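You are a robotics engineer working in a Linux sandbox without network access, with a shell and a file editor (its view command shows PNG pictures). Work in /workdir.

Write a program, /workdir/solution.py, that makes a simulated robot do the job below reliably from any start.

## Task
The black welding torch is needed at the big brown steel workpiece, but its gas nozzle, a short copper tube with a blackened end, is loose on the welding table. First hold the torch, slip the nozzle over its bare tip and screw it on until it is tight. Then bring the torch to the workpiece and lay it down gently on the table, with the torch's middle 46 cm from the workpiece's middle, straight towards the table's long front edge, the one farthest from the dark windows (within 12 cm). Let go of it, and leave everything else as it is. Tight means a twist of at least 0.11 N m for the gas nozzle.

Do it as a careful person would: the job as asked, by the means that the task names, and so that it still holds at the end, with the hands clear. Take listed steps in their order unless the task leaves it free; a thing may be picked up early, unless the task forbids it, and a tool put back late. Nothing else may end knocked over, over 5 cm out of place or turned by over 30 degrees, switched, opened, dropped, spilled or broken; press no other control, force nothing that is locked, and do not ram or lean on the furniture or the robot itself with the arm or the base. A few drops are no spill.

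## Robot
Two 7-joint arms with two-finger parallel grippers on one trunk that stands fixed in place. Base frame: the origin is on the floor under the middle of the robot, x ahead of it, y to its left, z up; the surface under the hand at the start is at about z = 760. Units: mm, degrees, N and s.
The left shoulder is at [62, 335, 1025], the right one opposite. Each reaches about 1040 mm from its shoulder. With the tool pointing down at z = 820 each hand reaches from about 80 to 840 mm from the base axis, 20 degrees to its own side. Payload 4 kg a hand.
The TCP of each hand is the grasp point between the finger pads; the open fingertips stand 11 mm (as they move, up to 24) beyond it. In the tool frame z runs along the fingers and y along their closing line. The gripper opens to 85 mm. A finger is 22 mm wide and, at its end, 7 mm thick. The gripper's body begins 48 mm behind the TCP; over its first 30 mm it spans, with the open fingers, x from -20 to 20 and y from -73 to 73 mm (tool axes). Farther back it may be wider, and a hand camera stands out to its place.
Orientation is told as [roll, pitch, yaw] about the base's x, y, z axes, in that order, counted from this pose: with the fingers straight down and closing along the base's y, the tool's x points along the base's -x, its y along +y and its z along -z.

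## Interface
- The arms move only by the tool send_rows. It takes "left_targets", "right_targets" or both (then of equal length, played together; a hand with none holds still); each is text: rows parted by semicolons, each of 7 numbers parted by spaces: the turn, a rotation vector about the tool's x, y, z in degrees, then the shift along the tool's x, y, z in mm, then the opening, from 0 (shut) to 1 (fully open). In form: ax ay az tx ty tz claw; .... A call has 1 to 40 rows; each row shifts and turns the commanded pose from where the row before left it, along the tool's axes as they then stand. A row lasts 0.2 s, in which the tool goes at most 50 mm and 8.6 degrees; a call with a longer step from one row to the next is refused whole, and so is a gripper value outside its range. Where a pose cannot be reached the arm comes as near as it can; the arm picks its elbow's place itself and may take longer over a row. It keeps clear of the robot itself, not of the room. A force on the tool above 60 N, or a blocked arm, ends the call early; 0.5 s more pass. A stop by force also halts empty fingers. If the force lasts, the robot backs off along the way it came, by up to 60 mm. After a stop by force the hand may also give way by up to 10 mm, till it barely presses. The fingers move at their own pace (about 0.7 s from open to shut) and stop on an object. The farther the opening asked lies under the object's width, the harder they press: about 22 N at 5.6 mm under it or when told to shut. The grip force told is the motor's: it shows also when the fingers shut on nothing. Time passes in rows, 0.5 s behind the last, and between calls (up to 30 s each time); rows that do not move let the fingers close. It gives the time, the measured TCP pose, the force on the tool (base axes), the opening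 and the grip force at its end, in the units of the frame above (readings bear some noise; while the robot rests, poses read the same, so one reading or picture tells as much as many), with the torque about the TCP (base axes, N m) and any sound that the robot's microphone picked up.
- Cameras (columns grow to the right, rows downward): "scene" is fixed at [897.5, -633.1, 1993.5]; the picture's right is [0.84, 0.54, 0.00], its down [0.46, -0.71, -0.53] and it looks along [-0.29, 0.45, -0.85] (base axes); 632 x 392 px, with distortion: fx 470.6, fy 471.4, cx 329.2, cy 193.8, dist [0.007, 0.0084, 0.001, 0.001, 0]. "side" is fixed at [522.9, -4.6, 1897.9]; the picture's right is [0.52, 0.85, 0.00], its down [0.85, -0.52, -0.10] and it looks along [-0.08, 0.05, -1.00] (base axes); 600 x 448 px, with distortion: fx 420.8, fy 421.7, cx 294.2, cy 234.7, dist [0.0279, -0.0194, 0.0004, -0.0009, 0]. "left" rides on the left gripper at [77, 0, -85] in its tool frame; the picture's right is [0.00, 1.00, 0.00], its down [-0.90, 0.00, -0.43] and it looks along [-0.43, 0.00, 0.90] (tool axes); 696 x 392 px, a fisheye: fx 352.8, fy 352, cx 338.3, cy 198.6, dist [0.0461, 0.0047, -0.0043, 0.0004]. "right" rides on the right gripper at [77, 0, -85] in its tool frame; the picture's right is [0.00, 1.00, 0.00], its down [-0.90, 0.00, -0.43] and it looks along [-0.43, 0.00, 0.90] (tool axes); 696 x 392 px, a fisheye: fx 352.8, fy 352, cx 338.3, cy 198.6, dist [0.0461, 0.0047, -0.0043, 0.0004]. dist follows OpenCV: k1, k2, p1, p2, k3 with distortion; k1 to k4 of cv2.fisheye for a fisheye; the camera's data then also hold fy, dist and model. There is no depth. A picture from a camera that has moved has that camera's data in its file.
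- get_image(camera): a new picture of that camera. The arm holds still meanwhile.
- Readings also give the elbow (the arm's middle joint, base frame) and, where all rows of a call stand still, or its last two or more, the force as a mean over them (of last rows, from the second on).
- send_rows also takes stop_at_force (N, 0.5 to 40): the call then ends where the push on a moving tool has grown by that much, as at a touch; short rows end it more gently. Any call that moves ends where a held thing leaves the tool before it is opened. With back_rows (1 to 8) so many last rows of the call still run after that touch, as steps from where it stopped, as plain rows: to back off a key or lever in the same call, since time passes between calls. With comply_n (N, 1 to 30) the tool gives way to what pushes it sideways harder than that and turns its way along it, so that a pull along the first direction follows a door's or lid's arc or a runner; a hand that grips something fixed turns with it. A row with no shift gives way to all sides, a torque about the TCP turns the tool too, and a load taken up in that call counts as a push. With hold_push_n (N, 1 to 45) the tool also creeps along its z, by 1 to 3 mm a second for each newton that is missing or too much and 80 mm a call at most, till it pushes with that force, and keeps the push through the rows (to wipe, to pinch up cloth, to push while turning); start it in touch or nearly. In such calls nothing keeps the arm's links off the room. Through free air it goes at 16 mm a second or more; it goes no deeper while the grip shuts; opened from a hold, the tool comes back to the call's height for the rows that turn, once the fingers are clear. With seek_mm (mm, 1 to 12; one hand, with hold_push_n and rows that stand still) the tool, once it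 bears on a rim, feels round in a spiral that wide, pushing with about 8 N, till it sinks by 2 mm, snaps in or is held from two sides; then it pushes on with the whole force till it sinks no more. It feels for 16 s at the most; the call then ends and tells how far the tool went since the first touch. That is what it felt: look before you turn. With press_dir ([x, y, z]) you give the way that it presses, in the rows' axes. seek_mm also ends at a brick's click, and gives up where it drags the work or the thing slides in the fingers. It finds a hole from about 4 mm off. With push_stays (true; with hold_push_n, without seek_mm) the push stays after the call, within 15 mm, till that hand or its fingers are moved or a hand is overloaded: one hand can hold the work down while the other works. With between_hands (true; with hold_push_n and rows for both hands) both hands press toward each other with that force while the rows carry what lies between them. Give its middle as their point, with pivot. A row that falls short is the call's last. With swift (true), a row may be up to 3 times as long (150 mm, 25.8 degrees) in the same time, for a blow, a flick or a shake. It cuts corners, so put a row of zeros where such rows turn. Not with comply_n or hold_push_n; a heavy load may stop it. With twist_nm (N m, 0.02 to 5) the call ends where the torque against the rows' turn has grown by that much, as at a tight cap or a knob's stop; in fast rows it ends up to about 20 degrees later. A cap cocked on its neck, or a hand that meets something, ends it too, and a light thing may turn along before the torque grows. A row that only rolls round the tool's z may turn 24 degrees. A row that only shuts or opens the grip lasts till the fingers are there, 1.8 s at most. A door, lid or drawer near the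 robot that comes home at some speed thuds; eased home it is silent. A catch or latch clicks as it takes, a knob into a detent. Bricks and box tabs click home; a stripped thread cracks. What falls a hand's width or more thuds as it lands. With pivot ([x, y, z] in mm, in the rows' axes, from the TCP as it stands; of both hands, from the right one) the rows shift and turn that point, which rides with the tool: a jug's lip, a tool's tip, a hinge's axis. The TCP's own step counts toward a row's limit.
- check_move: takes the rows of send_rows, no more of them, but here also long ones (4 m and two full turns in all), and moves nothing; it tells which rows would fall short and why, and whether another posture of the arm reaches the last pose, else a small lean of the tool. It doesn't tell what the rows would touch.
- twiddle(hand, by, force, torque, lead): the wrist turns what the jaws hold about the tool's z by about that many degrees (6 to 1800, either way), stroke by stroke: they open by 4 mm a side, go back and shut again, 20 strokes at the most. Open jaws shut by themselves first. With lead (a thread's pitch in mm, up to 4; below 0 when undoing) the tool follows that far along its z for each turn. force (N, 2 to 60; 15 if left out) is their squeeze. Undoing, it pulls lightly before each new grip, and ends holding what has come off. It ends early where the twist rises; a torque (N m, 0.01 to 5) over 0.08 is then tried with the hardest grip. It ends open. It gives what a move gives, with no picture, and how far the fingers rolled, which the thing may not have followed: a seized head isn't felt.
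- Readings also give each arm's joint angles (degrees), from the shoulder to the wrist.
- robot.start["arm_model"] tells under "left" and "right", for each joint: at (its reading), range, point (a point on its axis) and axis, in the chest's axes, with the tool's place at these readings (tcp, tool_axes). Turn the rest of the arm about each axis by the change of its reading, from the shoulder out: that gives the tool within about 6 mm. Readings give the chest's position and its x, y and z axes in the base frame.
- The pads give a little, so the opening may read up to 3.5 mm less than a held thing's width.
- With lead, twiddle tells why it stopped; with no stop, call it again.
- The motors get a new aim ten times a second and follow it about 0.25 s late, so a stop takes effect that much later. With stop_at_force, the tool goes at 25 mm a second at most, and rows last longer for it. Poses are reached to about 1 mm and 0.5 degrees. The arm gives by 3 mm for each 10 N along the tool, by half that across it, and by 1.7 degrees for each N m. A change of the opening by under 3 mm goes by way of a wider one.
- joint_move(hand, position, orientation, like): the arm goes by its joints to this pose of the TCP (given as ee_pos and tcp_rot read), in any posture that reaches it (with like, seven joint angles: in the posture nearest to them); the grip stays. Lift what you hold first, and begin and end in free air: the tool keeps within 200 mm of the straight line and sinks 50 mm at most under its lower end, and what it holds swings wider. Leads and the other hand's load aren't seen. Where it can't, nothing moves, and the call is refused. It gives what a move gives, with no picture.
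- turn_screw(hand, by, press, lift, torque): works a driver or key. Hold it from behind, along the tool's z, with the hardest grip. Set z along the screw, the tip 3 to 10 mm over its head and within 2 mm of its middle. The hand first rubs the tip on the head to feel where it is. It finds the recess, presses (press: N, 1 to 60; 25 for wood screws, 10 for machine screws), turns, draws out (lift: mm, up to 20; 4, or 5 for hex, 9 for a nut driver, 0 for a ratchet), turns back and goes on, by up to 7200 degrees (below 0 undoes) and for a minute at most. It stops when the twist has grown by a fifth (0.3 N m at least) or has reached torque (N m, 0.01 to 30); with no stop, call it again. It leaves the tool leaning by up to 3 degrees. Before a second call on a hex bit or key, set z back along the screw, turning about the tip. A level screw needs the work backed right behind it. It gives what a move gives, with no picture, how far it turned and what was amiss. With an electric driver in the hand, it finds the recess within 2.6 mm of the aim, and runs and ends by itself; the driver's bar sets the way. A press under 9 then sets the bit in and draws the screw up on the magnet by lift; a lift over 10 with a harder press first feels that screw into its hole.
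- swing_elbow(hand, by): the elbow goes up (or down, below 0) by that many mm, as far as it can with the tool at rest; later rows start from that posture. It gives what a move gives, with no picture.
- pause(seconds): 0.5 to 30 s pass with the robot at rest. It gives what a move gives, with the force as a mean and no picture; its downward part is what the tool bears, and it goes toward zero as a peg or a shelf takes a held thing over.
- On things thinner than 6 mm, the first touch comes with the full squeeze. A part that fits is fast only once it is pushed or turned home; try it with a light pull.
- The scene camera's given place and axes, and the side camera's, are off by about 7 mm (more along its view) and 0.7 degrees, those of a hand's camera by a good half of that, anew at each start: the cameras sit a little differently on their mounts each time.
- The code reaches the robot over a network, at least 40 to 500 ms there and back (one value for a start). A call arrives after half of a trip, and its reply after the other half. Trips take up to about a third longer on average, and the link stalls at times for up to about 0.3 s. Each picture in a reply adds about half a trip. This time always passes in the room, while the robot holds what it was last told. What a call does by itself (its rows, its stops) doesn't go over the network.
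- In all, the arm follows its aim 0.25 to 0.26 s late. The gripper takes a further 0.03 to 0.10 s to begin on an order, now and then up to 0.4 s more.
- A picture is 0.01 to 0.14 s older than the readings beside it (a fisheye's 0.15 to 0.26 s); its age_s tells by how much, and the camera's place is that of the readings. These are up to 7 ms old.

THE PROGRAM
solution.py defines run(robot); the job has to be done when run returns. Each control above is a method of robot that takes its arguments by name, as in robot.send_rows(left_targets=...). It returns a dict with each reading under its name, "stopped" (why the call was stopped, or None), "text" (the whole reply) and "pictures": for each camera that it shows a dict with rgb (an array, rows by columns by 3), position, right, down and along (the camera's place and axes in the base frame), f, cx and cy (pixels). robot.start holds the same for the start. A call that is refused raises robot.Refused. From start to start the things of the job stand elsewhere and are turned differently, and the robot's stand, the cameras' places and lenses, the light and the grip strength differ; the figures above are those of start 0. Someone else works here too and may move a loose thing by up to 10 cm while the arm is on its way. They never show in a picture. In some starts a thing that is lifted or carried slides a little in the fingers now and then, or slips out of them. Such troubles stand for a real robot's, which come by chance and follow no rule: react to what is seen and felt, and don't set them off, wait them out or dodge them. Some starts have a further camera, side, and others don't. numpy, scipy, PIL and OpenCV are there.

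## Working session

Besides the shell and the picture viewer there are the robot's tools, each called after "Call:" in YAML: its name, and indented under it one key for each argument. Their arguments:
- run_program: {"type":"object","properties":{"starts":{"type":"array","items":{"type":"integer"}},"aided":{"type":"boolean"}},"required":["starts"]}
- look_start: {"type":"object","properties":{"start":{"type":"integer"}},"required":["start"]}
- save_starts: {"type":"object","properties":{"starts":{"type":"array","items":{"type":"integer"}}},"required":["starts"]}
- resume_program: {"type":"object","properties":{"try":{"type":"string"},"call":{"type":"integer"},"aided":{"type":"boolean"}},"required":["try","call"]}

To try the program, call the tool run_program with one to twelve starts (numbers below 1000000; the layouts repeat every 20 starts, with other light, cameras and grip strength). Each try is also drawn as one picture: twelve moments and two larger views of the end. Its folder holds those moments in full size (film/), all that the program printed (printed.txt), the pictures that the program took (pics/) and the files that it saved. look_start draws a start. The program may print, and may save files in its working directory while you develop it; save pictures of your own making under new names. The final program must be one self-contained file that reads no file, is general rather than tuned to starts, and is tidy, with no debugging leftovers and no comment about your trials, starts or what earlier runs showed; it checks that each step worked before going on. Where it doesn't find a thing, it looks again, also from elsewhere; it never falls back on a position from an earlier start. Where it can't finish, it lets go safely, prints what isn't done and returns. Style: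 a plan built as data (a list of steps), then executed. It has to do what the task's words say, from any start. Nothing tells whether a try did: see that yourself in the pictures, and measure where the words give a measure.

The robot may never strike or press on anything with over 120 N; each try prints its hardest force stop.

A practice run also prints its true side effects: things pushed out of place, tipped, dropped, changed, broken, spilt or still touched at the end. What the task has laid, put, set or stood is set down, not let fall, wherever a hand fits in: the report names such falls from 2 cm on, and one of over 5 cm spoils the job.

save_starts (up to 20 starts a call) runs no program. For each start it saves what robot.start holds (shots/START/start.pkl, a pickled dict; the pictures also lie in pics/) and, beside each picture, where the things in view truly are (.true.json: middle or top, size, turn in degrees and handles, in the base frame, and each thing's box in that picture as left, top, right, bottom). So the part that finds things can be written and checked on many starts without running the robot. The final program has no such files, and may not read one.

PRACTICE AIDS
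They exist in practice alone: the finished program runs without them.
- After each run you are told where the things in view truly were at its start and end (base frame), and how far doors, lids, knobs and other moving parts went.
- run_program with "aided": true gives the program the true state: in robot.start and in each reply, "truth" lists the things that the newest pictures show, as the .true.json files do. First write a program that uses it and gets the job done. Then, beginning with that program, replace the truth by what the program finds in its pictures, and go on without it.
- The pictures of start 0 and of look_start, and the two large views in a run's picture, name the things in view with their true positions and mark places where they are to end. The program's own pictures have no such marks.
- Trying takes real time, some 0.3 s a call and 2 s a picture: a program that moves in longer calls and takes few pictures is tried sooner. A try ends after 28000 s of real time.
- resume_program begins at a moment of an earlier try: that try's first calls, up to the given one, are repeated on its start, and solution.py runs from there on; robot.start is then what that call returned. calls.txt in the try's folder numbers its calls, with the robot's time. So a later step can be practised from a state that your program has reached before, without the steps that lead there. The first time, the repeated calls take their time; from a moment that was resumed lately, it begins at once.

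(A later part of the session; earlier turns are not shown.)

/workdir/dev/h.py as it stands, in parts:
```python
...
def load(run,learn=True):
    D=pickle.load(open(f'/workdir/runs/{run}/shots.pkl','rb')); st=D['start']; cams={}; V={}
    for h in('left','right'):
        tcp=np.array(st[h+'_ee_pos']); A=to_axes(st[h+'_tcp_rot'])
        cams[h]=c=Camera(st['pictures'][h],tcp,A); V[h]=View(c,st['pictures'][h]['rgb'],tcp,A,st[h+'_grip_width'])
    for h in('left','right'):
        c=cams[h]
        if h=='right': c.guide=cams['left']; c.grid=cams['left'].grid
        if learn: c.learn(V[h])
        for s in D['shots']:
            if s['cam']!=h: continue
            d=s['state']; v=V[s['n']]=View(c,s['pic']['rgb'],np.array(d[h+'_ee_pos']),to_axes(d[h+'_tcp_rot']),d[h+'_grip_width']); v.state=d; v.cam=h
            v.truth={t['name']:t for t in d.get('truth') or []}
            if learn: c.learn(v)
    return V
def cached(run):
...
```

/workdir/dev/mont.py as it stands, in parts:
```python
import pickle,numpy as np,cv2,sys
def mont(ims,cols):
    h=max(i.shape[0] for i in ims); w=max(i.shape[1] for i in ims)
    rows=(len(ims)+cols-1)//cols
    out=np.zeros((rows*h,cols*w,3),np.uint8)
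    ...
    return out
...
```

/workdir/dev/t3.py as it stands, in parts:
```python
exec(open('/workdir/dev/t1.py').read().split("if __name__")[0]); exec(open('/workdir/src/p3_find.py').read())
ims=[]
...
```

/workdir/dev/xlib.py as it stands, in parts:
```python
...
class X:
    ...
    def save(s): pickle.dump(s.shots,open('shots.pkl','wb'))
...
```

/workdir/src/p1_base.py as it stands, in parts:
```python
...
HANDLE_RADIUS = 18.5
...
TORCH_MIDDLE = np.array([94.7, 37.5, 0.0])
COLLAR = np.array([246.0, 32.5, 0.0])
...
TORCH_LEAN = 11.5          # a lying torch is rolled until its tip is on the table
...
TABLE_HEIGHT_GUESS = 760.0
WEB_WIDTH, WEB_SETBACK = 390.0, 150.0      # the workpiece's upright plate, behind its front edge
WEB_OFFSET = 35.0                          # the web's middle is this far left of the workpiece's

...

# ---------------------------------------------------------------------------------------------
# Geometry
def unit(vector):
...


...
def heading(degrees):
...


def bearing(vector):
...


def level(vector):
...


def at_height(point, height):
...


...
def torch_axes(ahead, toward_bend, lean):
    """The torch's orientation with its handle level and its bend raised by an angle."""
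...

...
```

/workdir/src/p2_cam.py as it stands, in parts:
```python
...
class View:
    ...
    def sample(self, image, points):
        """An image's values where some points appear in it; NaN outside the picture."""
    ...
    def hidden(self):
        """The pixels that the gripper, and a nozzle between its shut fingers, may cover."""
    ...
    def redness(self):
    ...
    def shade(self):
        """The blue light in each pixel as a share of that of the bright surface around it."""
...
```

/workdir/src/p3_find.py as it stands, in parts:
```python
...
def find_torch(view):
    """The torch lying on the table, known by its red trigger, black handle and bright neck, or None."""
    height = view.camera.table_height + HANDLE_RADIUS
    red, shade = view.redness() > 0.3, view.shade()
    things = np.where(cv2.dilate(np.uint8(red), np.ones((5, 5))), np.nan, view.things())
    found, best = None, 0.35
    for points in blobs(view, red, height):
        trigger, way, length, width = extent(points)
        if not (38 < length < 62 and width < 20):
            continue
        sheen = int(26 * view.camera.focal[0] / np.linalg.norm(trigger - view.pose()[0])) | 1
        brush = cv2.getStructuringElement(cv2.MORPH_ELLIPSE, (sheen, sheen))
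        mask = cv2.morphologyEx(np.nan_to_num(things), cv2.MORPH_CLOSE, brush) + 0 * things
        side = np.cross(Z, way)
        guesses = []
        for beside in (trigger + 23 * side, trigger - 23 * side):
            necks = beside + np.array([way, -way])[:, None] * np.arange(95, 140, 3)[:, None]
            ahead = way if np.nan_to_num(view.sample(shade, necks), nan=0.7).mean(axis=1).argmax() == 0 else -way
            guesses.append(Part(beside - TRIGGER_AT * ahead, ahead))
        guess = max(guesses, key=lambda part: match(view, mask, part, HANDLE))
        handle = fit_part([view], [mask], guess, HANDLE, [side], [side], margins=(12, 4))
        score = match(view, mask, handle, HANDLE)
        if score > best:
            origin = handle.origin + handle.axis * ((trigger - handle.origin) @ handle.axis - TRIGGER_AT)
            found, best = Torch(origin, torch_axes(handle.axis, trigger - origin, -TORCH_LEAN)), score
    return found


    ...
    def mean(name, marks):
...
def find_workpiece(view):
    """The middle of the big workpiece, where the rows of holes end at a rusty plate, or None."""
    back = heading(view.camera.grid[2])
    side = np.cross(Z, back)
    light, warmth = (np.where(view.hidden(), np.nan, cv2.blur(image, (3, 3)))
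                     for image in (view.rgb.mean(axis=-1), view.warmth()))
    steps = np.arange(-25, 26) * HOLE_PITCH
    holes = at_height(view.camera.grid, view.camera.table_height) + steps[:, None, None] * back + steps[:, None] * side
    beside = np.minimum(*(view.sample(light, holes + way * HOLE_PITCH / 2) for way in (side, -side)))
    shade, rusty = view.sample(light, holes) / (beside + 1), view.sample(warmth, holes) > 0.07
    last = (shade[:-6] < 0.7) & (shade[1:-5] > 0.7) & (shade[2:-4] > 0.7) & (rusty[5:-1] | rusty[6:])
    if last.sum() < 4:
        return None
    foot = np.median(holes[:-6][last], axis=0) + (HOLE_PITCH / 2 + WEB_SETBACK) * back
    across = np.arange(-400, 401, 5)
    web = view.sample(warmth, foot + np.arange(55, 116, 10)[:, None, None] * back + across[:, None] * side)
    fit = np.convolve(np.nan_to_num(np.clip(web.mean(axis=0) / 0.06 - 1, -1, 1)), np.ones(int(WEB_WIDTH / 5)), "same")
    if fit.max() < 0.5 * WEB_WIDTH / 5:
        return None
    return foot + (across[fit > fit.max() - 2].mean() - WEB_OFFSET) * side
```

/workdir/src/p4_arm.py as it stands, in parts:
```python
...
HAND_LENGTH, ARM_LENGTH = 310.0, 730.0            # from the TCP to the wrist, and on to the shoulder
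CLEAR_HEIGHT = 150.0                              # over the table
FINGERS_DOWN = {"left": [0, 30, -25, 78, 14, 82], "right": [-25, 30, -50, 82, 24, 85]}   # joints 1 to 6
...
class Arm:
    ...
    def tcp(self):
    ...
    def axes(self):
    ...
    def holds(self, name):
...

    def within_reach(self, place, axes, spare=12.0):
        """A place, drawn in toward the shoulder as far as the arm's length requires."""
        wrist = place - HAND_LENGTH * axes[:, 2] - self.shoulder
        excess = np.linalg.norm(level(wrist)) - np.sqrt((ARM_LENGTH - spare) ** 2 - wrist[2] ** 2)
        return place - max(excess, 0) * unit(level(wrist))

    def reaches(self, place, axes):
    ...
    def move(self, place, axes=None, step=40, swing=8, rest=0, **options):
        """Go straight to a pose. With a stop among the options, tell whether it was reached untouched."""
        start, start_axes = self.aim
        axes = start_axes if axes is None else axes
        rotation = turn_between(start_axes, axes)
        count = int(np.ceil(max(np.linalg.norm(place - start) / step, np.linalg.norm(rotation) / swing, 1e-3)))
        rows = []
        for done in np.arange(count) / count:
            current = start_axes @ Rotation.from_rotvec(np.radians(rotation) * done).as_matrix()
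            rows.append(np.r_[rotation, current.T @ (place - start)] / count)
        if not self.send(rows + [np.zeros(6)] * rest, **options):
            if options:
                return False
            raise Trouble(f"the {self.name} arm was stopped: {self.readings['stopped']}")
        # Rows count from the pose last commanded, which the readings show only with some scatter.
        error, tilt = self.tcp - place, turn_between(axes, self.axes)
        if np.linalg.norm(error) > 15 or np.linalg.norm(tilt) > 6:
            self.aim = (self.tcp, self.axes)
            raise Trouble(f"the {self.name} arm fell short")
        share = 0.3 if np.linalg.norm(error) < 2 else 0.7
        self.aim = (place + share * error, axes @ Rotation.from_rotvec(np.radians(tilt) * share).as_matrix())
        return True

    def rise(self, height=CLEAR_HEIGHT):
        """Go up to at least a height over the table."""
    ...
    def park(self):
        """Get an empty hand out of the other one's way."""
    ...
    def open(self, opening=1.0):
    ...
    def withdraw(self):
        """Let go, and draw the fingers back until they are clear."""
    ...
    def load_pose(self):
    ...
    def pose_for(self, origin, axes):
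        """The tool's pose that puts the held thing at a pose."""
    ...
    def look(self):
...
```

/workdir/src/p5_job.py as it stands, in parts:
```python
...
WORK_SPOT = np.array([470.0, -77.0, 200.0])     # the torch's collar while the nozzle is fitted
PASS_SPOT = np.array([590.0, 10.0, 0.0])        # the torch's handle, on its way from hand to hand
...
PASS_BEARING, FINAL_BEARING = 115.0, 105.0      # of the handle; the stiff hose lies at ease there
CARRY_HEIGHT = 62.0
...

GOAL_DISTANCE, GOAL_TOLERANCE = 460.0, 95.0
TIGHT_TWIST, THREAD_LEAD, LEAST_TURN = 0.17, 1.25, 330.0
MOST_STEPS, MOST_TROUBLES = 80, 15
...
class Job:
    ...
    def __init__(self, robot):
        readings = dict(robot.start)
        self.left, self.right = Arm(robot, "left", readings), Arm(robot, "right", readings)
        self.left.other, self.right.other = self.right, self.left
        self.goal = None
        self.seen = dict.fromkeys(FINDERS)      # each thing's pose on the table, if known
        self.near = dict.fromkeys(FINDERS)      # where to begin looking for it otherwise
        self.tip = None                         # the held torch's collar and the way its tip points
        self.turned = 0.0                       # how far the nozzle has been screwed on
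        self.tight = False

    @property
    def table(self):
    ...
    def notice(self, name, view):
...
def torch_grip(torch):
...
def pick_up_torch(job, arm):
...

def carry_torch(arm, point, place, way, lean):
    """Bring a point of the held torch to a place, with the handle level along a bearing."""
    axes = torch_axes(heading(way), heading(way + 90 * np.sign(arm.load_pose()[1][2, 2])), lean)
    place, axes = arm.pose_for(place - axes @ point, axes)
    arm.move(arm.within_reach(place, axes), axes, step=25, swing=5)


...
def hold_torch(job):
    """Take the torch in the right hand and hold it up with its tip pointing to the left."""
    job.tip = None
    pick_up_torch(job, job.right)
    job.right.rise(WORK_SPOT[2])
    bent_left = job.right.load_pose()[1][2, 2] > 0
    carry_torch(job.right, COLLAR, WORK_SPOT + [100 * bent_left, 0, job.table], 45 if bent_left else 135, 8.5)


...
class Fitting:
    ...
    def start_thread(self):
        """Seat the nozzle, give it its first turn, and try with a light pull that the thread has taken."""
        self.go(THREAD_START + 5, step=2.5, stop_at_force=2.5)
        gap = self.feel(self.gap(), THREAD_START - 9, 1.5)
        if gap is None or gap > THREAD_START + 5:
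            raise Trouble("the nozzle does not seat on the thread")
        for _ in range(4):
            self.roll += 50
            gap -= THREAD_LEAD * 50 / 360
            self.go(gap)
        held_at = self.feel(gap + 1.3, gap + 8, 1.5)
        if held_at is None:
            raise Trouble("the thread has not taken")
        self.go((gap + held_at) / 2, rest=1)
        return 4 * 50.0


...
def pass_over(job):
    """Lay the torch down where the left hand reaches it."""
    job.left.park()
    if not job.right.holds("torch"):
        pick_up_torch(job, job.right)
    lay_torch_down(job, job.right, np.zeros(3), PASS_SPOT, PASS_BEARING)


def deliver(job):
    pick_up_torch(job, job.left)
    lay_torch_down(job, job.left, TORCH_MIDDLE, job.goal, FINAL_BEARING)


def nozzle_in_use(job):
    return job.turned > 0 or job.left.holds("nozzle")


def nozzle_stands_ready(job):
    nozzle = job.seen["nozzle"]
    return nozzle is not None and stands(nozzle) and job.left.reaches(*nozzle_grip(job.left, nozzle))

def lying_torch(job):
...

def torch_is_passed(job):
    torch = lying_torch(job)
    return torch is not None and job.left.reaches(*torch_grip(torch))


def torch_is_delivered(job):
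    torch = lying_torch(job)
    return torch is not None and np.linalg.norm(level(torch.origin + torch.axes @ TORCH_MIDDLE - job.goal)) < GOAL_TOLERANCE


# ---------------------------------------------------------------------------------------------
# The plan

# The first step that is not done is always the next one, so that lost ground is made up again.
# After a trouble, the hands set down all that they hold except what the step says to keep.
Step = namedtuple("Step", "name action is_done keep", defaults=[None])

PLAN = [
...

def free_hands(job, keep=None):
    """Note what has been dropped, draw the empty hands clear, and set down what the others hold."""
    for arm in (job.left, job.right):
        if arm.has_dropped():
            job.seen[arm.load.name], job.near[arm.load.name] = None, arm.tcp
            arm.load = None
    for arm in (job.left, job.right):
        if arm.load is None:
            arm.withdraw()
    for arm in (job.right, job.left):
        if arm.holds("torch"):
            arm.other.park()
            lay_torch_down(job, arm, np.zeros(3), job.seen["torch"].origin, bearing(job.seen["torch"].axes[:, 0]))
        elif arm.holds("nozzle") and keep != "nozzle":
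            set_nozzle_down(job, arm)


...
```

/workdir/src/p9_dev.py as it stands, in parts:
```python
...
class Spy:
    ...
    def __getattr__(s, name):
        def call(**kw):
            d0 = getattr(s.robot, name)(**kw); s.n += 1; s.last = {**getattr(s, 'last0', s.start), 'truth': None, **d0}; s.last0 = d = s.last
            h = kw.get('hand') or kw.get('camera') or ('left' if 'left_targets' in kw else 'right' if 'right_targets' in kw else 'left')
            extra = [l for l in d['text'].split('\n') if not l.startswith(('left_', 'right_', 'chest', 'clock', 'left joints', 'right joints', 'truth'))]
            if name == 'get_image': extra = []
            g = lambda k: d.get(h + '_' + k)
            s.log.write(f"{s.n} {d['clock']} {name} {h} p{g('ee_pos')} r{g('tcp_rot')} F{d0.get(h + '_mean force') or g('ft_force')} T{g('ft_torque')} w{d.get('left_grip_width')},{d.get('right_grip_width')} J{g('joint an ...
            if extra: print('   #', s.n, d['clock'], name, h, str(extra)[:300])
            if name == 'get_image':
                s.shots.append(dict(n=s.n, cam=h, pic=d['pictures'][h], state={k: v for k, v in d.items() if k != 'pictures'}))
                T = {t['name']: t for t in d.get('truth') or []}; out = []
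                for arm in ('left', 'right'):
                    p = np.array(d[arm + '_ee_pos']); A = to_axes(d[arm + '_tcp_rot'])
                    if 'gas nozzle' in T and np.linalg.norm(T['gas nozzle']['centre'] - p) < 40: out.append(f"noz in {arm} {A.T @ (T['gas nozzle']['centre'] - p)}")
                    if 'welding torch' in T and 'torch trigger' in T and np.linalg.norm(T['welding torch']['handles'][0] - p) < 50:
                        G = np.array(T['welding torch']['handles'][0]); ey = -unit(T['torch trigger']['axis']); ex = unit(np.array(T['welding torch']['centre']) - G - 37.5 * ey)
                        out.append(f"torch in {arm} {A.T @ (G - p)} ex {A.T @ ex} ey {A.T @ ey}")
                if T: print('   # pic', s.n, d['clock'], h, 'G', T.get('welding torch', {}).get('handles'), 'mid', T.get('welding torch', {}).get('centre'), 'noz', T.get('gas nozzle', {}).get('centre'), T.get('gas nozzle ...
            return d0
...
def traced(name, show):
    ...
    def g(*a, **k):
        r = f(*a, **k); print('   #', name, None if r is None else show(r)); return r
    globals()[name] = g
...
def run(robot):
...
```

```bash
cd /workdir && grep -v "stops so far: [0-9]'\]$" runs/036_start0/printed.txt | sed 's/np.float64//g; s/array//g' | cut -c1-200 | sed -n '10,62p'; awk '$1>=17 && $1<=52' runs/036_start0/log.txt | grep -v "pause\|get_image" | sed "s/\['stops so far: .'\]//" | cut -c1-220
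```

```text
   # find_torch (([ 565.44, -289.9 ,  779.61]), (-134.0), 'bend', (-1.0))
   # pic 13 38.2 right G [[565.0, -287.0, 779.0]] mid [471.0, -327.0, 771.0] noz [500.0, -30.0, 793.0] 0
   # find_torch (([ 567.44, -287.19,  779.61]), (-134.9), 'bend', (-1.0))
   # pic 16 43.3 right G [[565.0, -287.0, 779.0]] mid [471.0, -327.0, 771.0] noz [500.0, -30.0, 793.0] 0
   # find_torch (([ 567.41, -288.24,  779.61]), (-134.8), 'bend', (-1.0))
   # pic 26 65.4 right G [[594.0, 5.0, 779.0]] mid [579.0, 106.0, 771.0] noz [513.0, -1.0, 771.0] 90
   # find_torch (([594.6 ,   2.76, 779.61]), (120.7), 'bend', (-1.0))
   # pic 30 78.0 left G [[594.0, 5.0, 779.0]] mid [579.0, 106.0, 771.0] noz [513.0, -1.0, 771.0] 90
   # find_torch (([595.48,   2.29, 779.27]), (120.7), 'bend', (-1.0))
   # pic 33 83.1 left G [[594.0, 5.0, 779.0]] mid [579.0, 106.0, 771.0] noz [513.0, -1.0, 771.0] 90
   # find_torch (([594.85,   1.94, 779.36]), (120.5), 'bend', (-1.0))
 cmd [670. 100. 825.] rad 654 err [ -2.8 -12.5  -1.9] F [ -0.24 -13.2  -10.06] T [-0.02 -0.02  0.  ] w 36.6
 cmd [670. 180. 825.] rad 629 err [-2.4 -7.7 -0.9] F [-0.14 -9.04 -9.95] T [-0.08 -0.05  0.08] w 36.6
TR the left arm fell short
 cmd [670.  334.3 825. ] rad 610 err [ -0.2 -23.7   0.7] F [ -1.22 -24.99  -8.8 ] T [-0.31 -0.01  0.29] w 36.9
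   # 43 103.2 send_rows left ['stops so far: 1', 'stopped in row 2 (left hand): the arm was blocked; the commanded pose is now the measured one']
TR the left arm was stopped: stopped in row 2 (left hand): the arm was blocked; the commanded pose is now the measured one
 cmd [670.  384.3 825. ] rad 612 err [ -0.1 -71.1   0.6] F [ 0.15 -6.26 -9.85] T [0.02 0.   0.12] w 37.8
   # 45 106.3 send_rows left ['stops so far: 2', 'stopped in row 2 (left hand): the arm was blocked; the commanded pose is now the measured one']
TR the left arm was stopped: stopped in row 2 (left hand): the arm was blocked; the commanded pose is now the measured one
 cmd [670.  434.3 825. ] rad 618 err [  -1.  -119.4   -3.9] F [-0.17 -5.93 -9.8 ] T [ 0.03 -0.04  0.15] w 37.8
   # 47 109.3 send_rows left ['stops so far: 3', 'stopped in row 2 (left hand): the arm was blocked; the commanded pose is now the measured one']
TR the left arm was stopped: stopped in row 2 (left hand): the arm was blocked; the commanded pose is now the measured one
 cmd [670.  484.3 825. ] rad 628 err [  -2.2 -168.3  -11.1] F [ 0.08 -5.71 -9.13] T [-0.02 -0.02  0.21] w 38.0
TR the left arm fell short
 cmd [670.  434.3 825. ] rad 618 err [  -1.8 -164.2    4.8] F [ 0.2  -2.9  -9.59] T [ 0.03 -0.04  0.22] w 38.0
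TR the left arm fell short
 cmd [670.  384.3 825. ] rad 612 err [  -2.1 -162.3   17.6] F [ 0.08 -2.79 -9.38] T [ 0.12 -0.07  0.22] w 38.0
TR the left arm fell short
 cmd [670.  334.3 825. ] rad 610 err [  -3.  -160.6   30.4] F [-0.11 -3.   -9.99] T [ 0.13 -0.04  0.2 ] w 38.0
   # pic 55 118.4 scene G [[674.0, 145.0, 842.0]] mid [685.0, 246.0, 830.0] noz [513.0, -1.0, 771.0] 90 torch in left [25.56 -1.09 19.94] ex [-0.98  0.02 -0.21] ey [-0.08 -0.98  0.18]
TR the left arm fell short
way 95 cmd [670.  334.3 825. ] rad 610 err [  -3.  -160.5   30.3] F [ 0.34 -2.76 -9.67] T [ 0.11 -0.11  0.43] w 38.0
TR the left arm fell short
way 115 cmd [670.  334.3 825. ] rad 610 err [  -3.  -162.8   29.9] F [-0.29 -4.2  -9.81] T [0.12 0.   0.01] w 38.0
TR the left arm fell short
way 105 cmd [670.  334.3 825. ] rad 610 err [  -4.2 -161.4   29.1] F [  0.32  -3.12 -10.09] T [ 0.15 -0.06  0.23] w 38.0
TR the left arm fell short
 cmd [700.  334.3 810. ] rad 640 err [  -4.2 -165.8   30.1] F [ 0.05 -2.87 -9.36] T [ 0.09 -0.04  0.19] w 38.0
TR the left arm fell short
 cmd [700.  334.3 835. ] rad 640 err [  -3.9 -159.7   28.8] F [-0.19 -3.82 -9.85] T [ 0.18 -0.06  0.13] w 38.0
TR the left arm fell short
 cmd [715.  334.3 810. ] rad 655 err [  -3.9 -165.3   30. ] F [-0.04 -2.97 -9.91] T [ 0.08 -0.04  0.16] w 38.0
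TR the left arm fell short
 cmd [715.  334.3 835. ] rad 655 err [  -2.5 -159.5   29.3] F [ -0.53  -4.14 -10.  ] T [ 0.18 -0.02  0.11] w 38.0
TR the left arm fell short
 cmd [730.  334.3 810. ] rad 670 err [  -2.9 -165.6   30.1] F [-0.17 -3.58 -9.46] T [ 0.13 -0.03  0.14] w 38.0
TR the left arm fell short
 cmd [730.  334.3 835. ] rad 670 err [  -2.7 -160.3   28.2] F [ -0.49  -4.46 -10.22] T [ 0.13 -0.04  0.07] w 38.0
TR the left arm fell short
 cmd [745.  334.3 810. ] rad 685 err [  -3.4 -167.2   28.5] F [-0.43 -3.43 -9.63] T [0.12 0.01 0.14] w 38.0
TR the left arm fell short
 cmd [745.  334.3 835. ] rad 685 err [  -2.8 -161.6   27.3] F [-0.41 -4.75 -9.7 ] T [ 0.14 -0.03  0.04] w 38.0
17 48.9 send_rows right p[556.9, -298.7, 785.0] r[0.1, 0.1, -134.7] F[-0.1, 0.2, -1.3] T[-0.03, 0.05, -0.02] w85.0,69.7 J[-19.0, 50.4, -38.0, 94.1, 38.8, 49.3, 10.2] E[361.7, -440.9, 1295.5] []
18 50.3 send_rows right p[555.8, -297.6, 785.0] r[-0.1, 0.0, -134.6] F[-1.84, 1.04, 1.01] T[0.04, -0.01, -0.03] w85.0,36.7 J[-19.1, 50.4, -38.1, 94.1, 38.6, 49.4, 10.4] E[362.0, -441.0, 1293.7] []
19 51.5 send_rows right p[556.4, -298.8, 822.7] r[-0.2, 0.2, -134.8] F[0.5, 0.1, -8.9] T[0.13, -0.02, -0.05] w85.0,36.7 J[-20.4, 47.0, -40.3, 92.6, 35.6, 53.8, 12.7] E[342.9, -444.3, 1315.1] []
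20 56.7 send_rows right p[583.9, 21.6, 826.3] r[0.2, 0.0, 115.4] F[0.7, -4.1, -8.6] T[-0.03, -0.03, 0.16] w85.0,36.7 J[29.5, 55.7, -10.1, 58.9, 9.1, 66.2, -103.5] E[362.2, -162.4, 1260.0] []
21 57.9 send_rows right p[583.6, 22.0, 818.4] r[0.2, 0.0, 115.5] F[0.5, -4.0, -10.8] T[-0.05, -0.06, 0.27] w85.0,36.7 J[29.6, 56.3, -10.0, 59.1, 9.1, 65.4, -103.5] E[368.1, -162.2, 1264.2] []
22 60.5 send_rows right p[584.4, 23.4, 786.0] r[-0.2, -0.5, 116.2] F[1.3, -2.0, -6.3] T[0.14, -0.05, 0.41] w85.0,37.2 J[28.8, 58.6, -11.1, 61.0, 10.3, 61.1, -103.5] E[378.6, -162.8, 1245.4] []
23 62.1 send_rows right p[583.9, 23.2, 784.2] r[0.0, -0.3, 115.2] F[0.25, 0.01, -1.0] T[0.01, -0.02, 0.03] w85.0,85.3 J[29.1, 58.8, -10.7, 60.9, 10.1, 61.1, -104.4] E[377.1, -162.5, 1246.5] []
24 64.0 send_rows right p[584.2, 24.6, 909.5] r[-0.1, -0.3, 115.2] F[-0.5, 0.0, 0.5] T[0.01, 0.0, 0.0] w85.0,85.3 J[29.8, 51.4, -10.4, 52.1, 8.1, 77.0, -102.9] E[348.3, -173.2, 1289.2] []
27 72.1 joint_move right p[429.8, -399.6, 1060.4] r[-0.3, 0.0, 90.1] F[-0.3, 0.3, -1.0] T[0.02, 0.02, -0.02] w85.0,85.3 J[-47.1, 13.9, -45.8, 92.4, 10.1, 77.7, -89.8] E[121.7, -405.7, 1433.2] []
28 76.8 joint_move left p[606.8, -18.3, 923.5] r[0.0, -0.1, 120.9] F[0.4, -0.8, 0.8] T[-0.01, 0.0, 0.0] w85.0,85.3 J[32.1, 53.3, -1.1, 44.6, 0.9, 82.1, 26.3] E[348.6, 155.8, 1275.3] []
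31 81.8 send_rows left p[587.7, 17.0, 838.9] r[0.1, 0.1, 120.4] F[-0.1, -0.2, -0.9] T[-0.02, 0.04, 0.0] w85.0,85.3 J[29.6, 51.8, -1.8, 64.1, 1.4, 64.1, 28.2] E[349.1, 171.0, 1285.4] []
34 88.7 send_rows left p[586.0, 15.8, 784.7] r[0.1, 0.1, 120.4] F[0.1, -0.6, 0.0] T[0.01, 0.02, -0.04] w69.2,85.3 J[29.7, 55.7, -1.9, 66.7, 1.7, 57.6, 27.9] E[364.3, 163.7, 1260.6] []
35 90.6 send_rows left p[586.5, 15.8, 785.2] r[0.1, 0.1, 120.6] F[0.17, -0.18, 0.18] T[0.05, 0.0, 0.07] w37.3,85.3 J[29.7, 55.6, -1.8, 66.7, 1.6, 57.7, 27.8] E[364.3, 163.7, 1260.6] []
36 91.7 send_rows left p[585.2, 14.9, 821.2] r[0.3, 0.1, 120.6] F[-0.1, -3.7, -9.6] T[-0.08, 0.0, 0.08] w37.3,85.3 J[29.7, 52.9, -2.1, 65.2, 1.6, 61.9, 27.7] E[352.5, 168.3, 1277.8] []
37 93.5 send_rows left p[667.4, 88.0, 822.8] r[0.3, 0.5, 104.4] F[0.8, -13.6, -10.5] T[-0.06, -0.01, -0.04] w36.6,85.3 J[19.0, 59.0, -6.3, 51.9, 5.1, 69.3, 51.6] E[401.2, 217.4, 1240.6] []
39 96.5 send_rows left p[667.5, 172.4, 824.0] r[0.2, 0.4, 104.8] F[-0.4, -9.0, -9.8] T[-0.01, -0.03, 0.09] w36.6,85.3 J[11.2, 55.0, -6.8, 60.6, 5.7, 64.7, 57.6] E[401.3, 268.1, 1265.0] []
41 100.2 send_rows left p[670.0, 310.1, 824.6] r[0.6, 1.2, 104.5] F[-2.9, -25.2, -8.4] T[-0.25, 0.03, 0.44] w36.9,85.3 J[-2.1, 52.9, -6.9, 65.2, 4.7, 62.5, 71.2] E[394.9, 345.5, 1278.2] []
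43 103.2 send_rows left p[669.3, 315.1, 824.7] r[2.2, 7.0, 105.3] F[-0.2, -6.1, -10.0] T[0.01, 0.0, 0.12] w37.8,85.3 J[-6.2, 53.0, -8.2, 65.4, -0.9, 62.3, 76.5] E[392.0, 374.4, 1278.8] ['stops so far: 1', 'stopped in row
45 106.3 send_rows left p[668.5, 315.1, 820.7] r[3.4, 10.9, 104.9] F[0.1, -6.7, -8.8] T[0.09, -0.03, 0.15] w37.8,85.3 J[-9.5, 54.0, -10.9, 65.3, -2.8, 62.3, 79.7] E[396.9, 392.0, 1273.1] ['stops so far: 2', 'stopped in r
47 109.3 send_rows left p[668.7, 315.2, 814.3] r[4.6, 14.0, 104.7] F[0.6, -6.0, -8.9] T[0.01, 0.0, 0.17] w38.0,85.3 J[-12.1, 55.6, -13.2, 64.5, -4.3, 62.7, 82.2] E[397.1, 410.6, 1263.3] ['stops so far: 3', 'stopped in ro
49 111.8 send_rows left p[668.2, 271.0, 829.8] r[4.3, 13.7, 104.9] F[0.3, -2.1, -9.3] T[0.01, -0.05, 0.18] w38.0,85.3 J[-7.8, 53.7, -13.1, 65.2, -4.3, 62.4, 77.5] E[395.8, 382.1, 1276.9] 
51 114.4 send_rows left p[667.9, 222.4, 842.8] r[4.2, 13.7, 104.8] F[-0.2, -2.4, -9.1] T[0.08, -0.05, 0.2] w38.0,85.3 J[-3.2, 52.8, -13.1, 64.6, -4.4, 62.8, 72.9] E[392.3, 354.0, 1278.5] 
```

View /workdir/runs/036_start0/film.png

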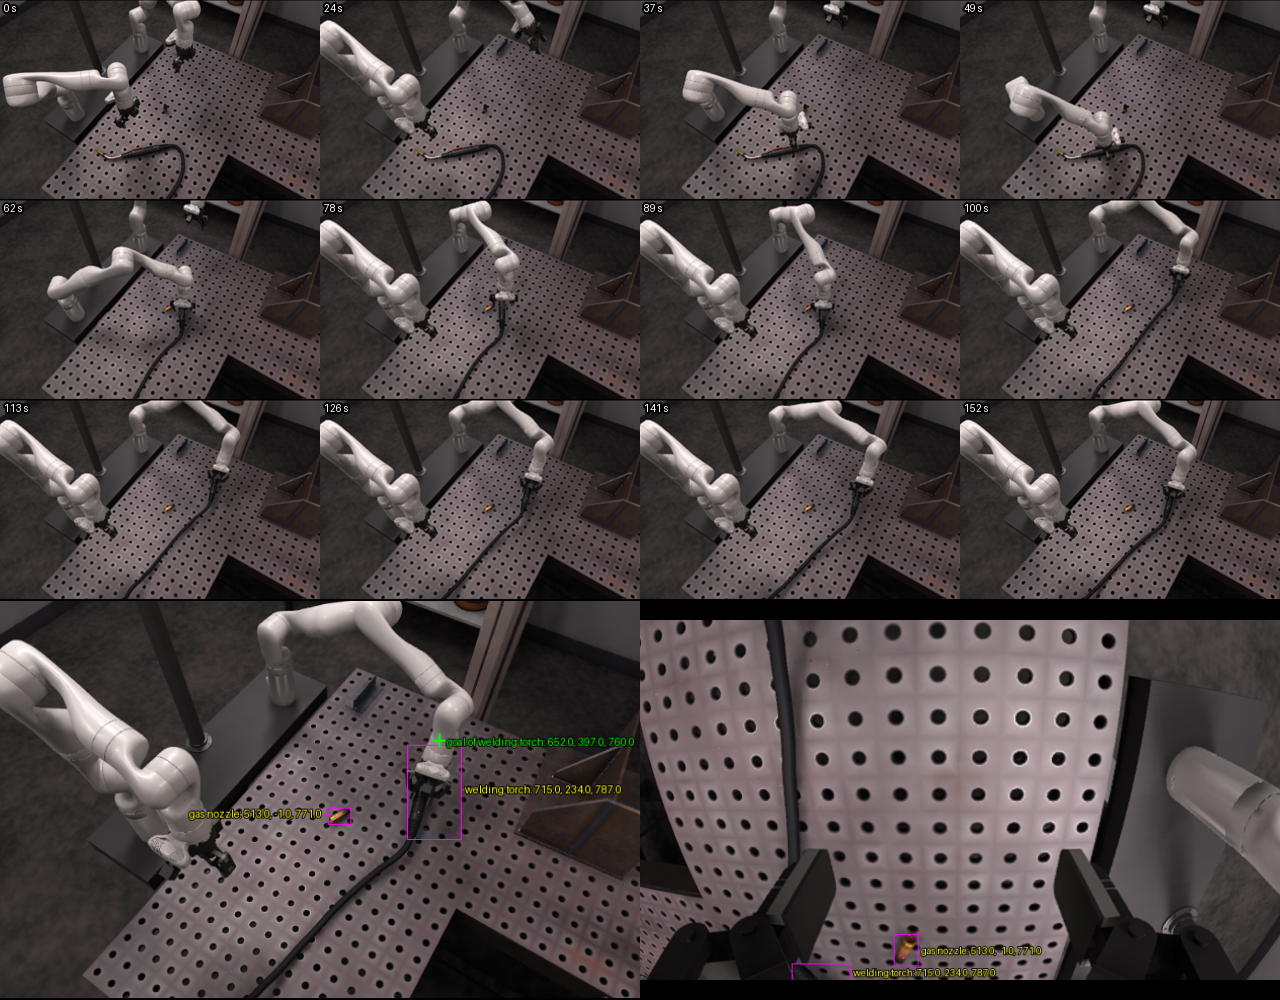

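```bash
cd /workdir && python3 - <<'E'
import pickle,numpy as np,sys,cv2,glob
sys.path.insert(0,'dev')
from mont import mont
from PIL import Image
g=lambda im:(255*(im/255.)**0.6).astype(np.uint8)
ims=[]
for k in (0,1,2,3,6,8,13):
    st=pickle.load(open(f'shots/{k}/start.pkl','rb'))
    if 'side' not in st['pictures']: continue
    p=st['pictures']['side']; im=g(p['rgb']).copy()
    A=np.column_stack([p['right'],p['down'],p['along']])
    def px(P):
        q=(np.array(P,float)-p['position'])@A; return (int(q[0]/q[2]*p['f']+p['cx']),int(q[1]/q[2]*p['f']+p['cy']))
    for x in range(400,1001,200):
        for y in (400,600,700,800):
            cv2.circle(im,px((x,y,760)),2,(0,255,0),-1); cv2.putText(im,f'{x//100},{y//100}',px((x,y,760)),0,0.35,(255,255,0))
    cv2.putText(im,str(k),(5,25),0,0.9,(0,255,255),2); ims.append(im)
Image.fromarray(mont(ims[:4],2)).save('dev/a.png')
E
```

```text
(no output)
```

View /workdir/dev/a.png

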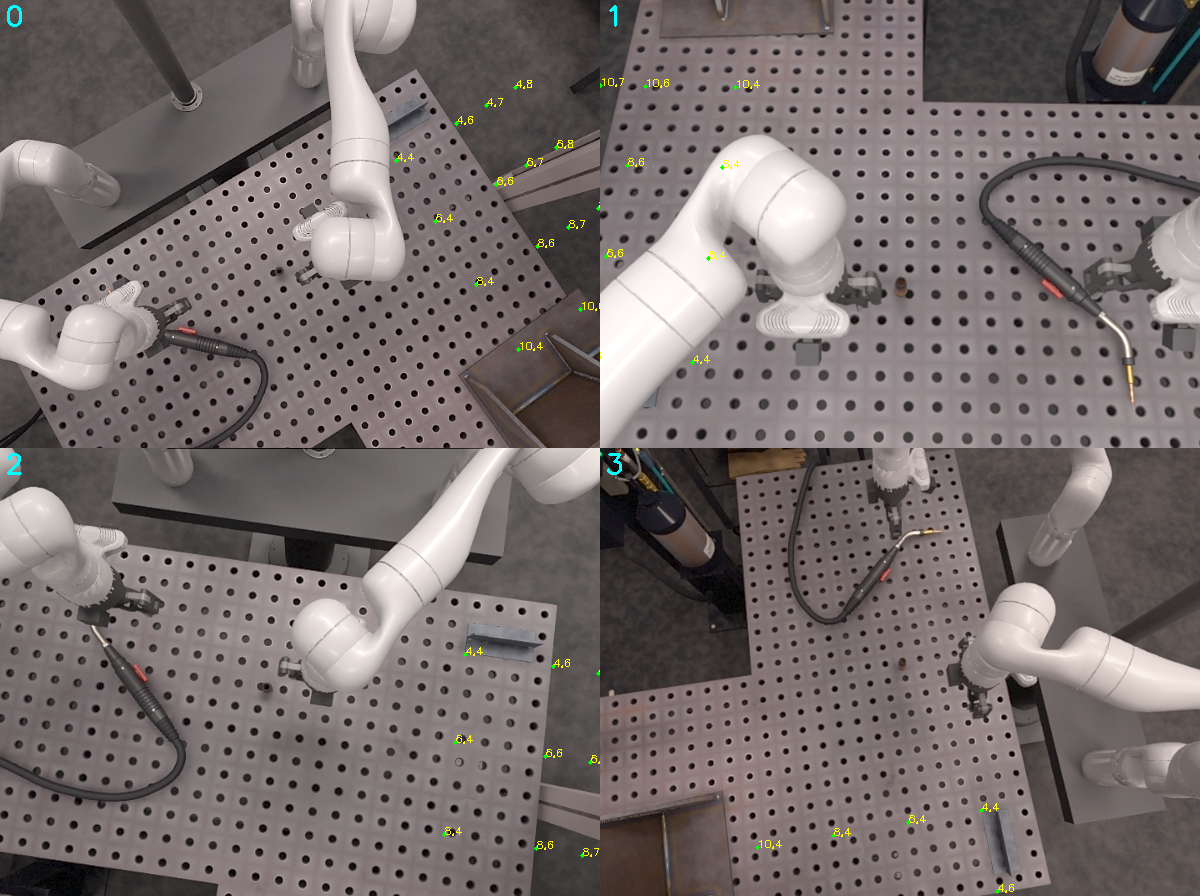

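```bash
cd /workdir && python3 - <<'E'
import pickle,numpy as np
L=[]
for k,px,noz in ((0,(560,178),(500,-30)),(2,(575,813-448),(550,-30))):
    p=pickle.load(open(f'shots/{k}/start.pkl','rb'))['pictures']['side']
    A=np.column_stack([p['right'],p['down'],p['along']]); r=A@[(px[0]-p['cx'])/p['f'],(px[1]-p['cy'])/p['f'],1]
    e=np.array(p['position'][:2])-noz; print(e,r[:2]/np.linalg.norm(r[:2])); L.append((e,r[:2]))
t=np.linalg.solve(np.column_stack([L[0][1],-L[1][1]]),L[1][0]-L[0][0]); print(L[0][0]+t[0]*L[0][1])
E
cat > dev/l3.py <<'E'
exec(open('/workdir/dev/h.py').read())
for r in ['015_start0','015_start2','034_start1','034_start2','034_start5','035_start1','036_start0']:
  try: V=cached(r)
  except Exception as e: print(r,e); continue
  out=[]
  for n,v in V.items():
    if not isinstance(n,int) or 'welding torch' not in v.truth or 'torch trigger' not in v.truth: continue
    T=v.truth; G=np.array(T['welding torch']['handles'][0],float)
    if G[2]>781 or v.width<70: continue
    ey=-unit(T['torch trigger']['axis']); ex=unit(np.array(T['welding torch']['centre'])-G-37.5*ey); side=np.cross(Z,ex)
    sh=np.where(v.hidden(),np.nan,v.shade()); b=G+60*ex
    if np.isnan(v.sample(sh,np.array([b+23*ey]))).any(): continue
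    f=lambda s,lat:np.nanmean(v.sample(sh,b+s*ex*np.arange(95,140,3)[:,None]+np.array(lat)[:,None,None]*side))
    out.append(f"{n}:{f(1,[0]):.2f}/{f(-1,[0]):.2f}|{f(1,[-11,11]):.2f}/{f(-1,[-11,11]):.2f}")
  print(r,*out)
E
python3 dev/l3.py 2>&1 | grep -v -i warn | cut -c1-700
```

```text
[22.9 25.4] [0.19741991 0.98031902]
[85.3 75.3] [0.12275439 0.99243708]
[168.64396457 749.11413283]
  f=lambda s,lat:np.nanmean(v.sample(sh,b+s*ex*np.arange(95,140,3)[:,None]+np.array(lat)[:,None,None]*side))
015_start0 12:nan/0.48|nan/0.34 88:0.61/0.41|0.65/0.28 91:nan/0.59|nan/0.36 117:0.67/0.46|0.57/0.30 26:0.75/0.46|0.69/0.33 29:nan/0.56|nan/0.41 84:0.59/0.39|0.64/0.26
015_start2 12:nan/0.50|nan/0.36 26:0.70/0.44|0.68/0.32 29:nan/0.47|nan/0.37
034_start1 65:nan/nan|nan/nan 76:0.75/nan|0.73/nan 87:0.68/nan|0.78/nan 98:0.70/nan|0.76/nan 109:0.68/nan|0.76/nan 120:0.69/nan|0.80/nan 131:0.74/nan|0.82/nan 142:0.67/nan|0.80/nan 9:1.20/nan|0.65/nan 22:0.39/0.38|1.06/0.30 25:nan/0.44|nan/0.36 32:0.74/0.41|0.70/0.33 35:0.39/0.38|0.63/0.28 38:nan/0.49|nan/0.37 61:0.88/0.41|0.73/0.29
034_start2 98:0.68/0.45|0.63/0.29 101:nan/0.59|nan/0.36 111:1.07/0.36|0.77/0.50 114:0.75/0.45|0.63/0.27 117:nan/0.49|nan/0.35 131:0.73/0.45|0.61/0.26 134:nan/0.50|nan/0.34 144:0.78/0.66|0.77/0.40 9:1.14/0.51|0.62/0.29 22:0.78/0.39|0.71/0.30 25:nan/0.46|nan/0.34 32:0.63/0.45|0.51/0.35 35:0.79/0.38|0.72/0.30 38:nan/0.45|nan/0.37 94:0.63/0.47|0.63/0.29 127:0.75/0.35|0.66/0.30
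034_start5 81:0.70/0.40|0.62/0.24 84:nan/0.50|nan/0.31 94:0.78/0.43|0.75/0.32 9:1.20/nan|0.64/nan 22:0.83/0.38|0.72/0.28 25:nan/0.46|nan/0.33 77:0.68/0.45|0.62/0.28
035_start1 'left'
036_start0 30:0.70/0.40|0.63/0.25 33:nan/0.51|nan/0.33 9:1.24/0.61|0.68/0.28 13:0.81/0.39|0.70/0.28 16:nan/0.47|nan/0.33 26:0.67/0.42|0.65/0.28
```

```bash
cd /workdir && python3 - <<'E'
s=open('src/p3_find.py').read()
s=s.replace('''    web = view.sample(warmth, foot + np.arange(55, 116, 10)[:, None, None] * back + across[:, None] * side)
''','''    web = view.sample(warmth, foot + np.arange(30, 67, 6)[:, None, None] * Z + across[:, None] * side)
''')
s=s.replace('''            necks = beside + np.array([way, -way])[:, None] * np.arange(95, 140, 3)[:, None]
            ahead = way if np.nan_to_num(view.sample(shade, necks), nan=0.7).mean(axis=1).argmax() == 0 else -way
''','''            # The table shows beside the thin neck, where the thick tail covers it at the other end.
            ends = beside + np.array([way, -way])[:, None] * np.arange(95, 140, 3)[:, None]
            light = sum(np.nan_to_num(view.sample(shade, ends + flank * side), nan=0.48) for flank in (-11, 11))
            ahead = way if light.sum(axis=1).argmax() == 0 else -way
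''')
s=s.replace('''    red, shade = view.redness() > 0.3, view.shade()
''','''    red, shade = view.redness() > 0.3, np.where(view.hidden(), np.nan, view.shade())
''')
s=s.replace('known by its red trigger, black handle and bright neck','known by its red trigger, black handle and thin neck')
open('src/p3_find.py','w').write(s)
s=open('dev/h.py').read()
s=s.replace("""D=pickle.load(open(f'/workdir/runs/{run}/shots.pkl','rb')); st=D['start']; cams={}; V={}""","""D=pickle.load(open(f'/workdir/runs/{run}/shots.pkl','rb')); st=D['start']; cams={}; V={}
    if 'left' not in st['pictures'] or 'right' not in st['pictures']: st=pickle.load(open('/workdir/shots/%s/start.pkl'%run.split('start')[1],'rb'))""")
s+='''
GOALS={0:(652,397),1:(841,341),2:(735,381),3:(760,393),4:(688,349),5:(760,339),6:(816,389),7:(809,337),8:(623,372),9:(688,342),10:(593,396),11:(690,341),12:(822,351),13:(836,338),14:(811,341),15:(634,281),16:(657,281),17:(685,346),18:(721,371),19:(777,370)}
'''
open('dev/h.py','w').write(s)
E
cat > dev/l4.py <<'E'
exec(open('/workdir/dev/h.py').read())
runs=sys.argv[1:]
for W in (345,):
  WEB_WIDTH=W
  for r in runs:
    V=cached(r); g=GOALS[int(r.split('start')[1])%20]; out=[]
    for n in (3,6,9,12):
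        if n in V and V[n].cam=='left' and V[n].axes[2,2]>-0.9:
            m=find_workpiece(V[n]); out.append(None if m is None else (m[:2]-[460,0]-g).round())
    print(W,r,*out)
E
python3 dev/l4.py 014_start5 015_start0 015_start1 015_start2 034_start1 034_start2 034_start5 036_start0 036_start1
cat > dev/l5.py <<'E'
exec(open('/workdir/dev/h.py').read())
for r in sys.argv[1:]:
  V=cached(r); out=[]
  for n,v in V.items():
    if not isinstance(n,int) or 'welding torch' not in v.truth or 'torch trigger' not in v.truth or (r=='034_start1' and n>80): continue
    T=v.truth; G=np.array(T['welding torch']['handles'][0],float)
    if G[2]>781 or v.width<70: continue
    ey=-unit(T['torch trigger']['axis']); ex=unit(np.array(T['welding torch']['centre'])-G-37.5*ey)
    if np.isnan(v.sample(np.where(v.hidden(),np.nan,1),np.array([G+60*ex+23*ey]))).any(): continue
    t=find_torch(v)
    out.append(f'{n}:None' if t is None else f"{n}:{np.linalg.norm((t.origin-G)[:2]):.0f}/{(bearing(t.axes[:,0])-bearing(ex)+180)%360-180:.0f}")
  print(r,*out)
E
python3 dev/l5.py 015_start0 034_start1 034_start2 034_start5 035_start1 036_start0
```

```text
345 014_start5 [ 9. -6.] [9. 5.]
345 015_start0 [16. -5.] [ 16. -19.]
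345 015_start1 [ 4. -4.] [-21.   3.]
345 015_start2 [-16. -23.] [-16.  -8.]
345 034_start1 [ 4. -8.] [-21.  -4.]
345 034_start2 [-17.  -7.] [-17.   3.]
345 034_start5 [  9. -14.] [ 9. 15.]
345 036_start0 [16. -7.] [16.  9.]
345 036_start1 [-21. -13.] [-21.  -5.]
015_start0 12:None 88:1/2 91:1/2 117:1/1 26:1/1 29:2/1 84:1/2
034_start1 65:None 76:None 9:None 22:3/1 25:2/1 32:3/1 35:2/1 38:2/1 61:2/1
034_start2 98:2/2 101:1/2 111:6/0 114:1/1 117:1/1 131:1/1 134:1/1 144:0/1 9:2/2 22:2/1 25:2/1 32:4/3 35:3/1 38:3/1 94:1/2 127:3/2
034_start5 81:1/1 84:1/1 94:0/2 9:5/2 22:2/1 25:2/1 77:1/1
035_start1 65:None 113:None 116:None 205:2/2 208:1/1 223:1/1 226:1/1 229:1/1 244:1/1 247:1/2 250:2/1 260:1/1 263:1/1 266:1/1 141:3/1 144:3/1 201:1/2
036_start0 30:3/1 33:3/1 9:2/2 13:2/1 16:2/1 26:2/1
```

```bash
cd /workdir && python3 - <<'E'
def sub(path,pairs):
    s=open(path).read()
    for a,b in pairs:
        assert a in s,a
        s=s.replace(a,b)
    open(path,'w').write(s)
sub('src/p1_base.py',[('WEB_WIDTH, WEB_SETBACK = 390.0, 150.0','WEB_WIDTH, WEB_SETBACK = 345.0, 150.0'),('WEB_OFFSET = 35.0 ','WEB_OFFSET = 30.0 ')])
sub('src/p4_arm.py',[('''    def within_reach(self, place, axes, spare=12.0):
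        """A place, drawn in toward the shoulder as far as the arm's length requires."""
''','''    def within_reach(self, place, axes, spare=None):
        """A place, drawn in toward the shoulder as far as the arm's length and its load require."""
        if spare is None:
            spare = LOADED_SPARE if self.holds("torch") else SPARE
'''),
('CLEAR_HEIGHT = 150.0 ','SPARE, LOADED_SPARE = 12.0, 60.0                  # of that length; stretched farther, a loaded arm sags\nCLEAR_HEIGHT = 150.0 '),
('np.linalg.norm(error) > 15 or','np.linalg.norm(error) > 30 or')])
s=open('src/p5_job.py').read()
a=s.index('def carry_torch('); b=s.index('# ------',a)
s=s[:a]+'''def carrying_pose(arm, point, place, way, lean=-TORCH_LEAN):
    """The tool's pose that has a point of the held torch at a place, and its handle level along a bearing."""
    axes = torch_axes(heading(way), heading(way + 90 * np.sign(arm.load_pose()[1][2, 2])), lean)
    return arm.pose_for(place - axes @ point, axes)


def carry_torch(arm, place, axes, **options):
    arm.move(arm.within_reach(place, axes), axes, step=25, swing=5, **options)


def lower_torch(job, arm, place):
    """Lower the hand toward a place until the table bears the torch, let go, and see how it lies."""
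    resting = arm.within_reach(at_height(place, job.table + HANDLE_RADIUS + 4.5), arm.aim[1], SPARE)
    arm.move(resting, step=4, stop_at_force=12)
    job.near["torch"] = arm.load_pose()[0]
    arm.withdraw()
    job.notice("torch", arm.look())


def lay_torch_down(job, arm, spot, way):
    """Carry the held torch until its handle is over a spot, and lay it on the table there."""
    arm.other.park()
    arm.rise(CARRY_HEIGHT)
    place, axes = carrying_pose(arm, np.zeros(3), at_height(spot, job.table + CARRY_HEIGHT), way)
    carry_torch(arm, place, axes)
    lower_torch(job, arm, place)


'''+s[b:]
open('src/p5_job.py','w').write(s)
sub('src/p5_job.py',[('''    carry_torch(job.right, COLLAR, WORK_SPOT + [100 * bent_left, 0, job.table], 45 if bent_left else 135, 8.5)
''','''    spot = WORK_SPOT + [100 * bent_left, 0, job.table]
    carry_torch(job.right, *carrying_pose(job.right, COLLAR, spot, 45 if bent_left else 135, 8.5))
'''),
('''    job.left.park()
    if not job.right.holds("torch"):
        pick_up_torch(job, job.right)
    lay_torch_down(job, job.right, np.zeros(3), PASS_SPOT, PASS_BEARING)
''','''    if not job.right.holds("torch"):
        pick_up_torch(job, job.right)
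    lay_torch_down(job, job.right, PASS_SPOT, PASS_BEARING)
'''),
('''def deliver(job):
    pick_up_torch(job, job.left)
    lay_torch_down(job, job.left, TORCH_MIDDLE, job.goal, FINAL_BEARING)
''','''def deliver(job):
    """Take the torch a little past its place, if the hose allows, and back, so that the hose lies slack."""
    left = job.left
    pick_up_torch(job, left)
    left.rise(CARRY_HEIGHT)
    place, axes = carrying_pose(left, TORCH_MIDDLE, job.goal + CARRY_HEIGHT * Z, FINAL_BEARING)
    carry_torch(left, place + HOSE_SLACK * Y, axes, stop_at_force=HOSE_PULL)
    place[1] = min(place[1], left.tcp[1] - HOSE_SLACK)
    carry_torch(left, place, axes)
    job.deliveries += 1
    lower_torch(job, left, place)
'''),
('''        self.tight = False
''','''        self.tight = False
        self.deliveries = 0
'''),
('''GOAL_DISTANCE, GOAL_TOLERANCE = 460.0, 95.0
''','''HOSE_SLACK, HOSE_PULL = 35.0, 15.0
GOAL_DISTANCE = 460.0
GOAL_TOLERANCE, LAST_GOAL_TOLERANCE = 85.0, 110.0    # the second holds once two tries came no nearer
'''),
('''def torch_is_passed(job):
    torch = lying_torch(job)
    return torch is not None and job.left.reaches(*torch_grip(torch))


def torch_is_delivered(job):
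    torch = lying_torch(job)
    return torch is not None and np.linalg.norm(level(torch.origin + torch.axes @ TORCH_MIDDLE - job.goal)) < GOAL_TOLERANCE
''','''def torch_is_delivered(job):
    torch = lying_torch(job)
    if torch is None or job.goal is None:
        return False
    error = np.linalg.norm(level(torch.origin + torch.axes @ TORCH_MIDDLE - job.goal))
    return error < (GOAL_TOLERANCE if job.deliveries < 2 else LAST_GOAL_TOLERANCE)


def torch_is_passed(job):
    torch = lying_torch(job)
    return torch is not None and (job.left.reaches(*torch_grip(torch)) or torch_is_delivered(job))
'''),
('def free_hands(job, keep=None):','def free_hands(job, keep, on_the_spot):'),
('''        if arm.holds("torch"):
            arm.other.park()
            lay_torch_down(job, arm, np.zeros(3), job.seen["torch"].origin, bearing(job.seen["torch"].axes[:, 0]))
''','''        if arm.holds("torch") and on_the_spot:
            lower_torch(job, arm, arm.tcp)
        elif arm.holds("torch"):
            lay_torch_down(job, arm, job.seen["torch"].origin, bearing(job.seen["torch"].axes[:, 0]))
'''),
('''    for _ in range(4):
        try:
            free_hands(job, keep)''','''    for on_the_spot in (False, False, True, True, True):
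        try:
            free_hands(job, keep, on_the_spot)'''),
])
E
python3 - <<'E'
s=open('/workdir/src/p9_dev.py').read()
s=s.replace("if extra: print(","extra = [e for e in extra if not e.startswith('stops so far')]\n            if extra: print(")
s=s.replace("str(extra)[:300])","str(extra).replace('the force on the tool changed by as much as was asked', 'touch').split('; the commanded')[0][:200], g('ee_pos'), g('ft_force'))")
s=s.replace("print('   #', name, None if r is None else show(r)); return r","print('   #', name, None if r is None else str(show(r)).replace('array', '').replace('np.float64', '')); return r")
open('/workdir/src/p9_dev.py','w').write(s)
E
cat > dev/rep.py <<'E'
import sys,re,glob,numpy as np
G={0:(652,397),1:(841,341),2:(735,381),3:(760,393),4:(688,349),5:(760,339),6:(816,389),7:(809,337),8:(623,372),9:(688,342),10:(593,396),11:(690,341),12:(822,351),13:(836,338),14:(811,341),15:(634,281),16:(657,281),17:(685,346),18:(721,371),19:(777,370)}
for d in sorted(sum([glob.glob(f'/workdir/runs/{a}_*') for a in sys.argv[1:]],[])):
    t=open(d+'/printed.txt').read(); k=int(d.split('start')[1]); g=np.array(G[k%20])
    mids=re.findall(r'mid \[([^\]]*)\]',t); m=np.array(eval(mids[-1]))[:2] if mids else g*0
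    res=re.findall(r'result (\w+) goal \[([^\]]*)\] clock ([\d.]+)',t)
    print('==',d.split('/')[-1],res and (res[0][0],res[0][2]),'mid-goal',m-g,'est-goal',res and (np.array(res[0][1].split(),float)[:2]-g).round())
    for l in t.split('\n'):
        if l.startswith(('Trouble','Not done','Traceback')) or 'twiddle' in l or 'heard' in l or 'out of reach' in l or ('feel 32' in l and '[0. 0. 0.] -> None' not in l): print('   ',l.strip()[:170])
E
./build.sh
```

```text
(no output)
```

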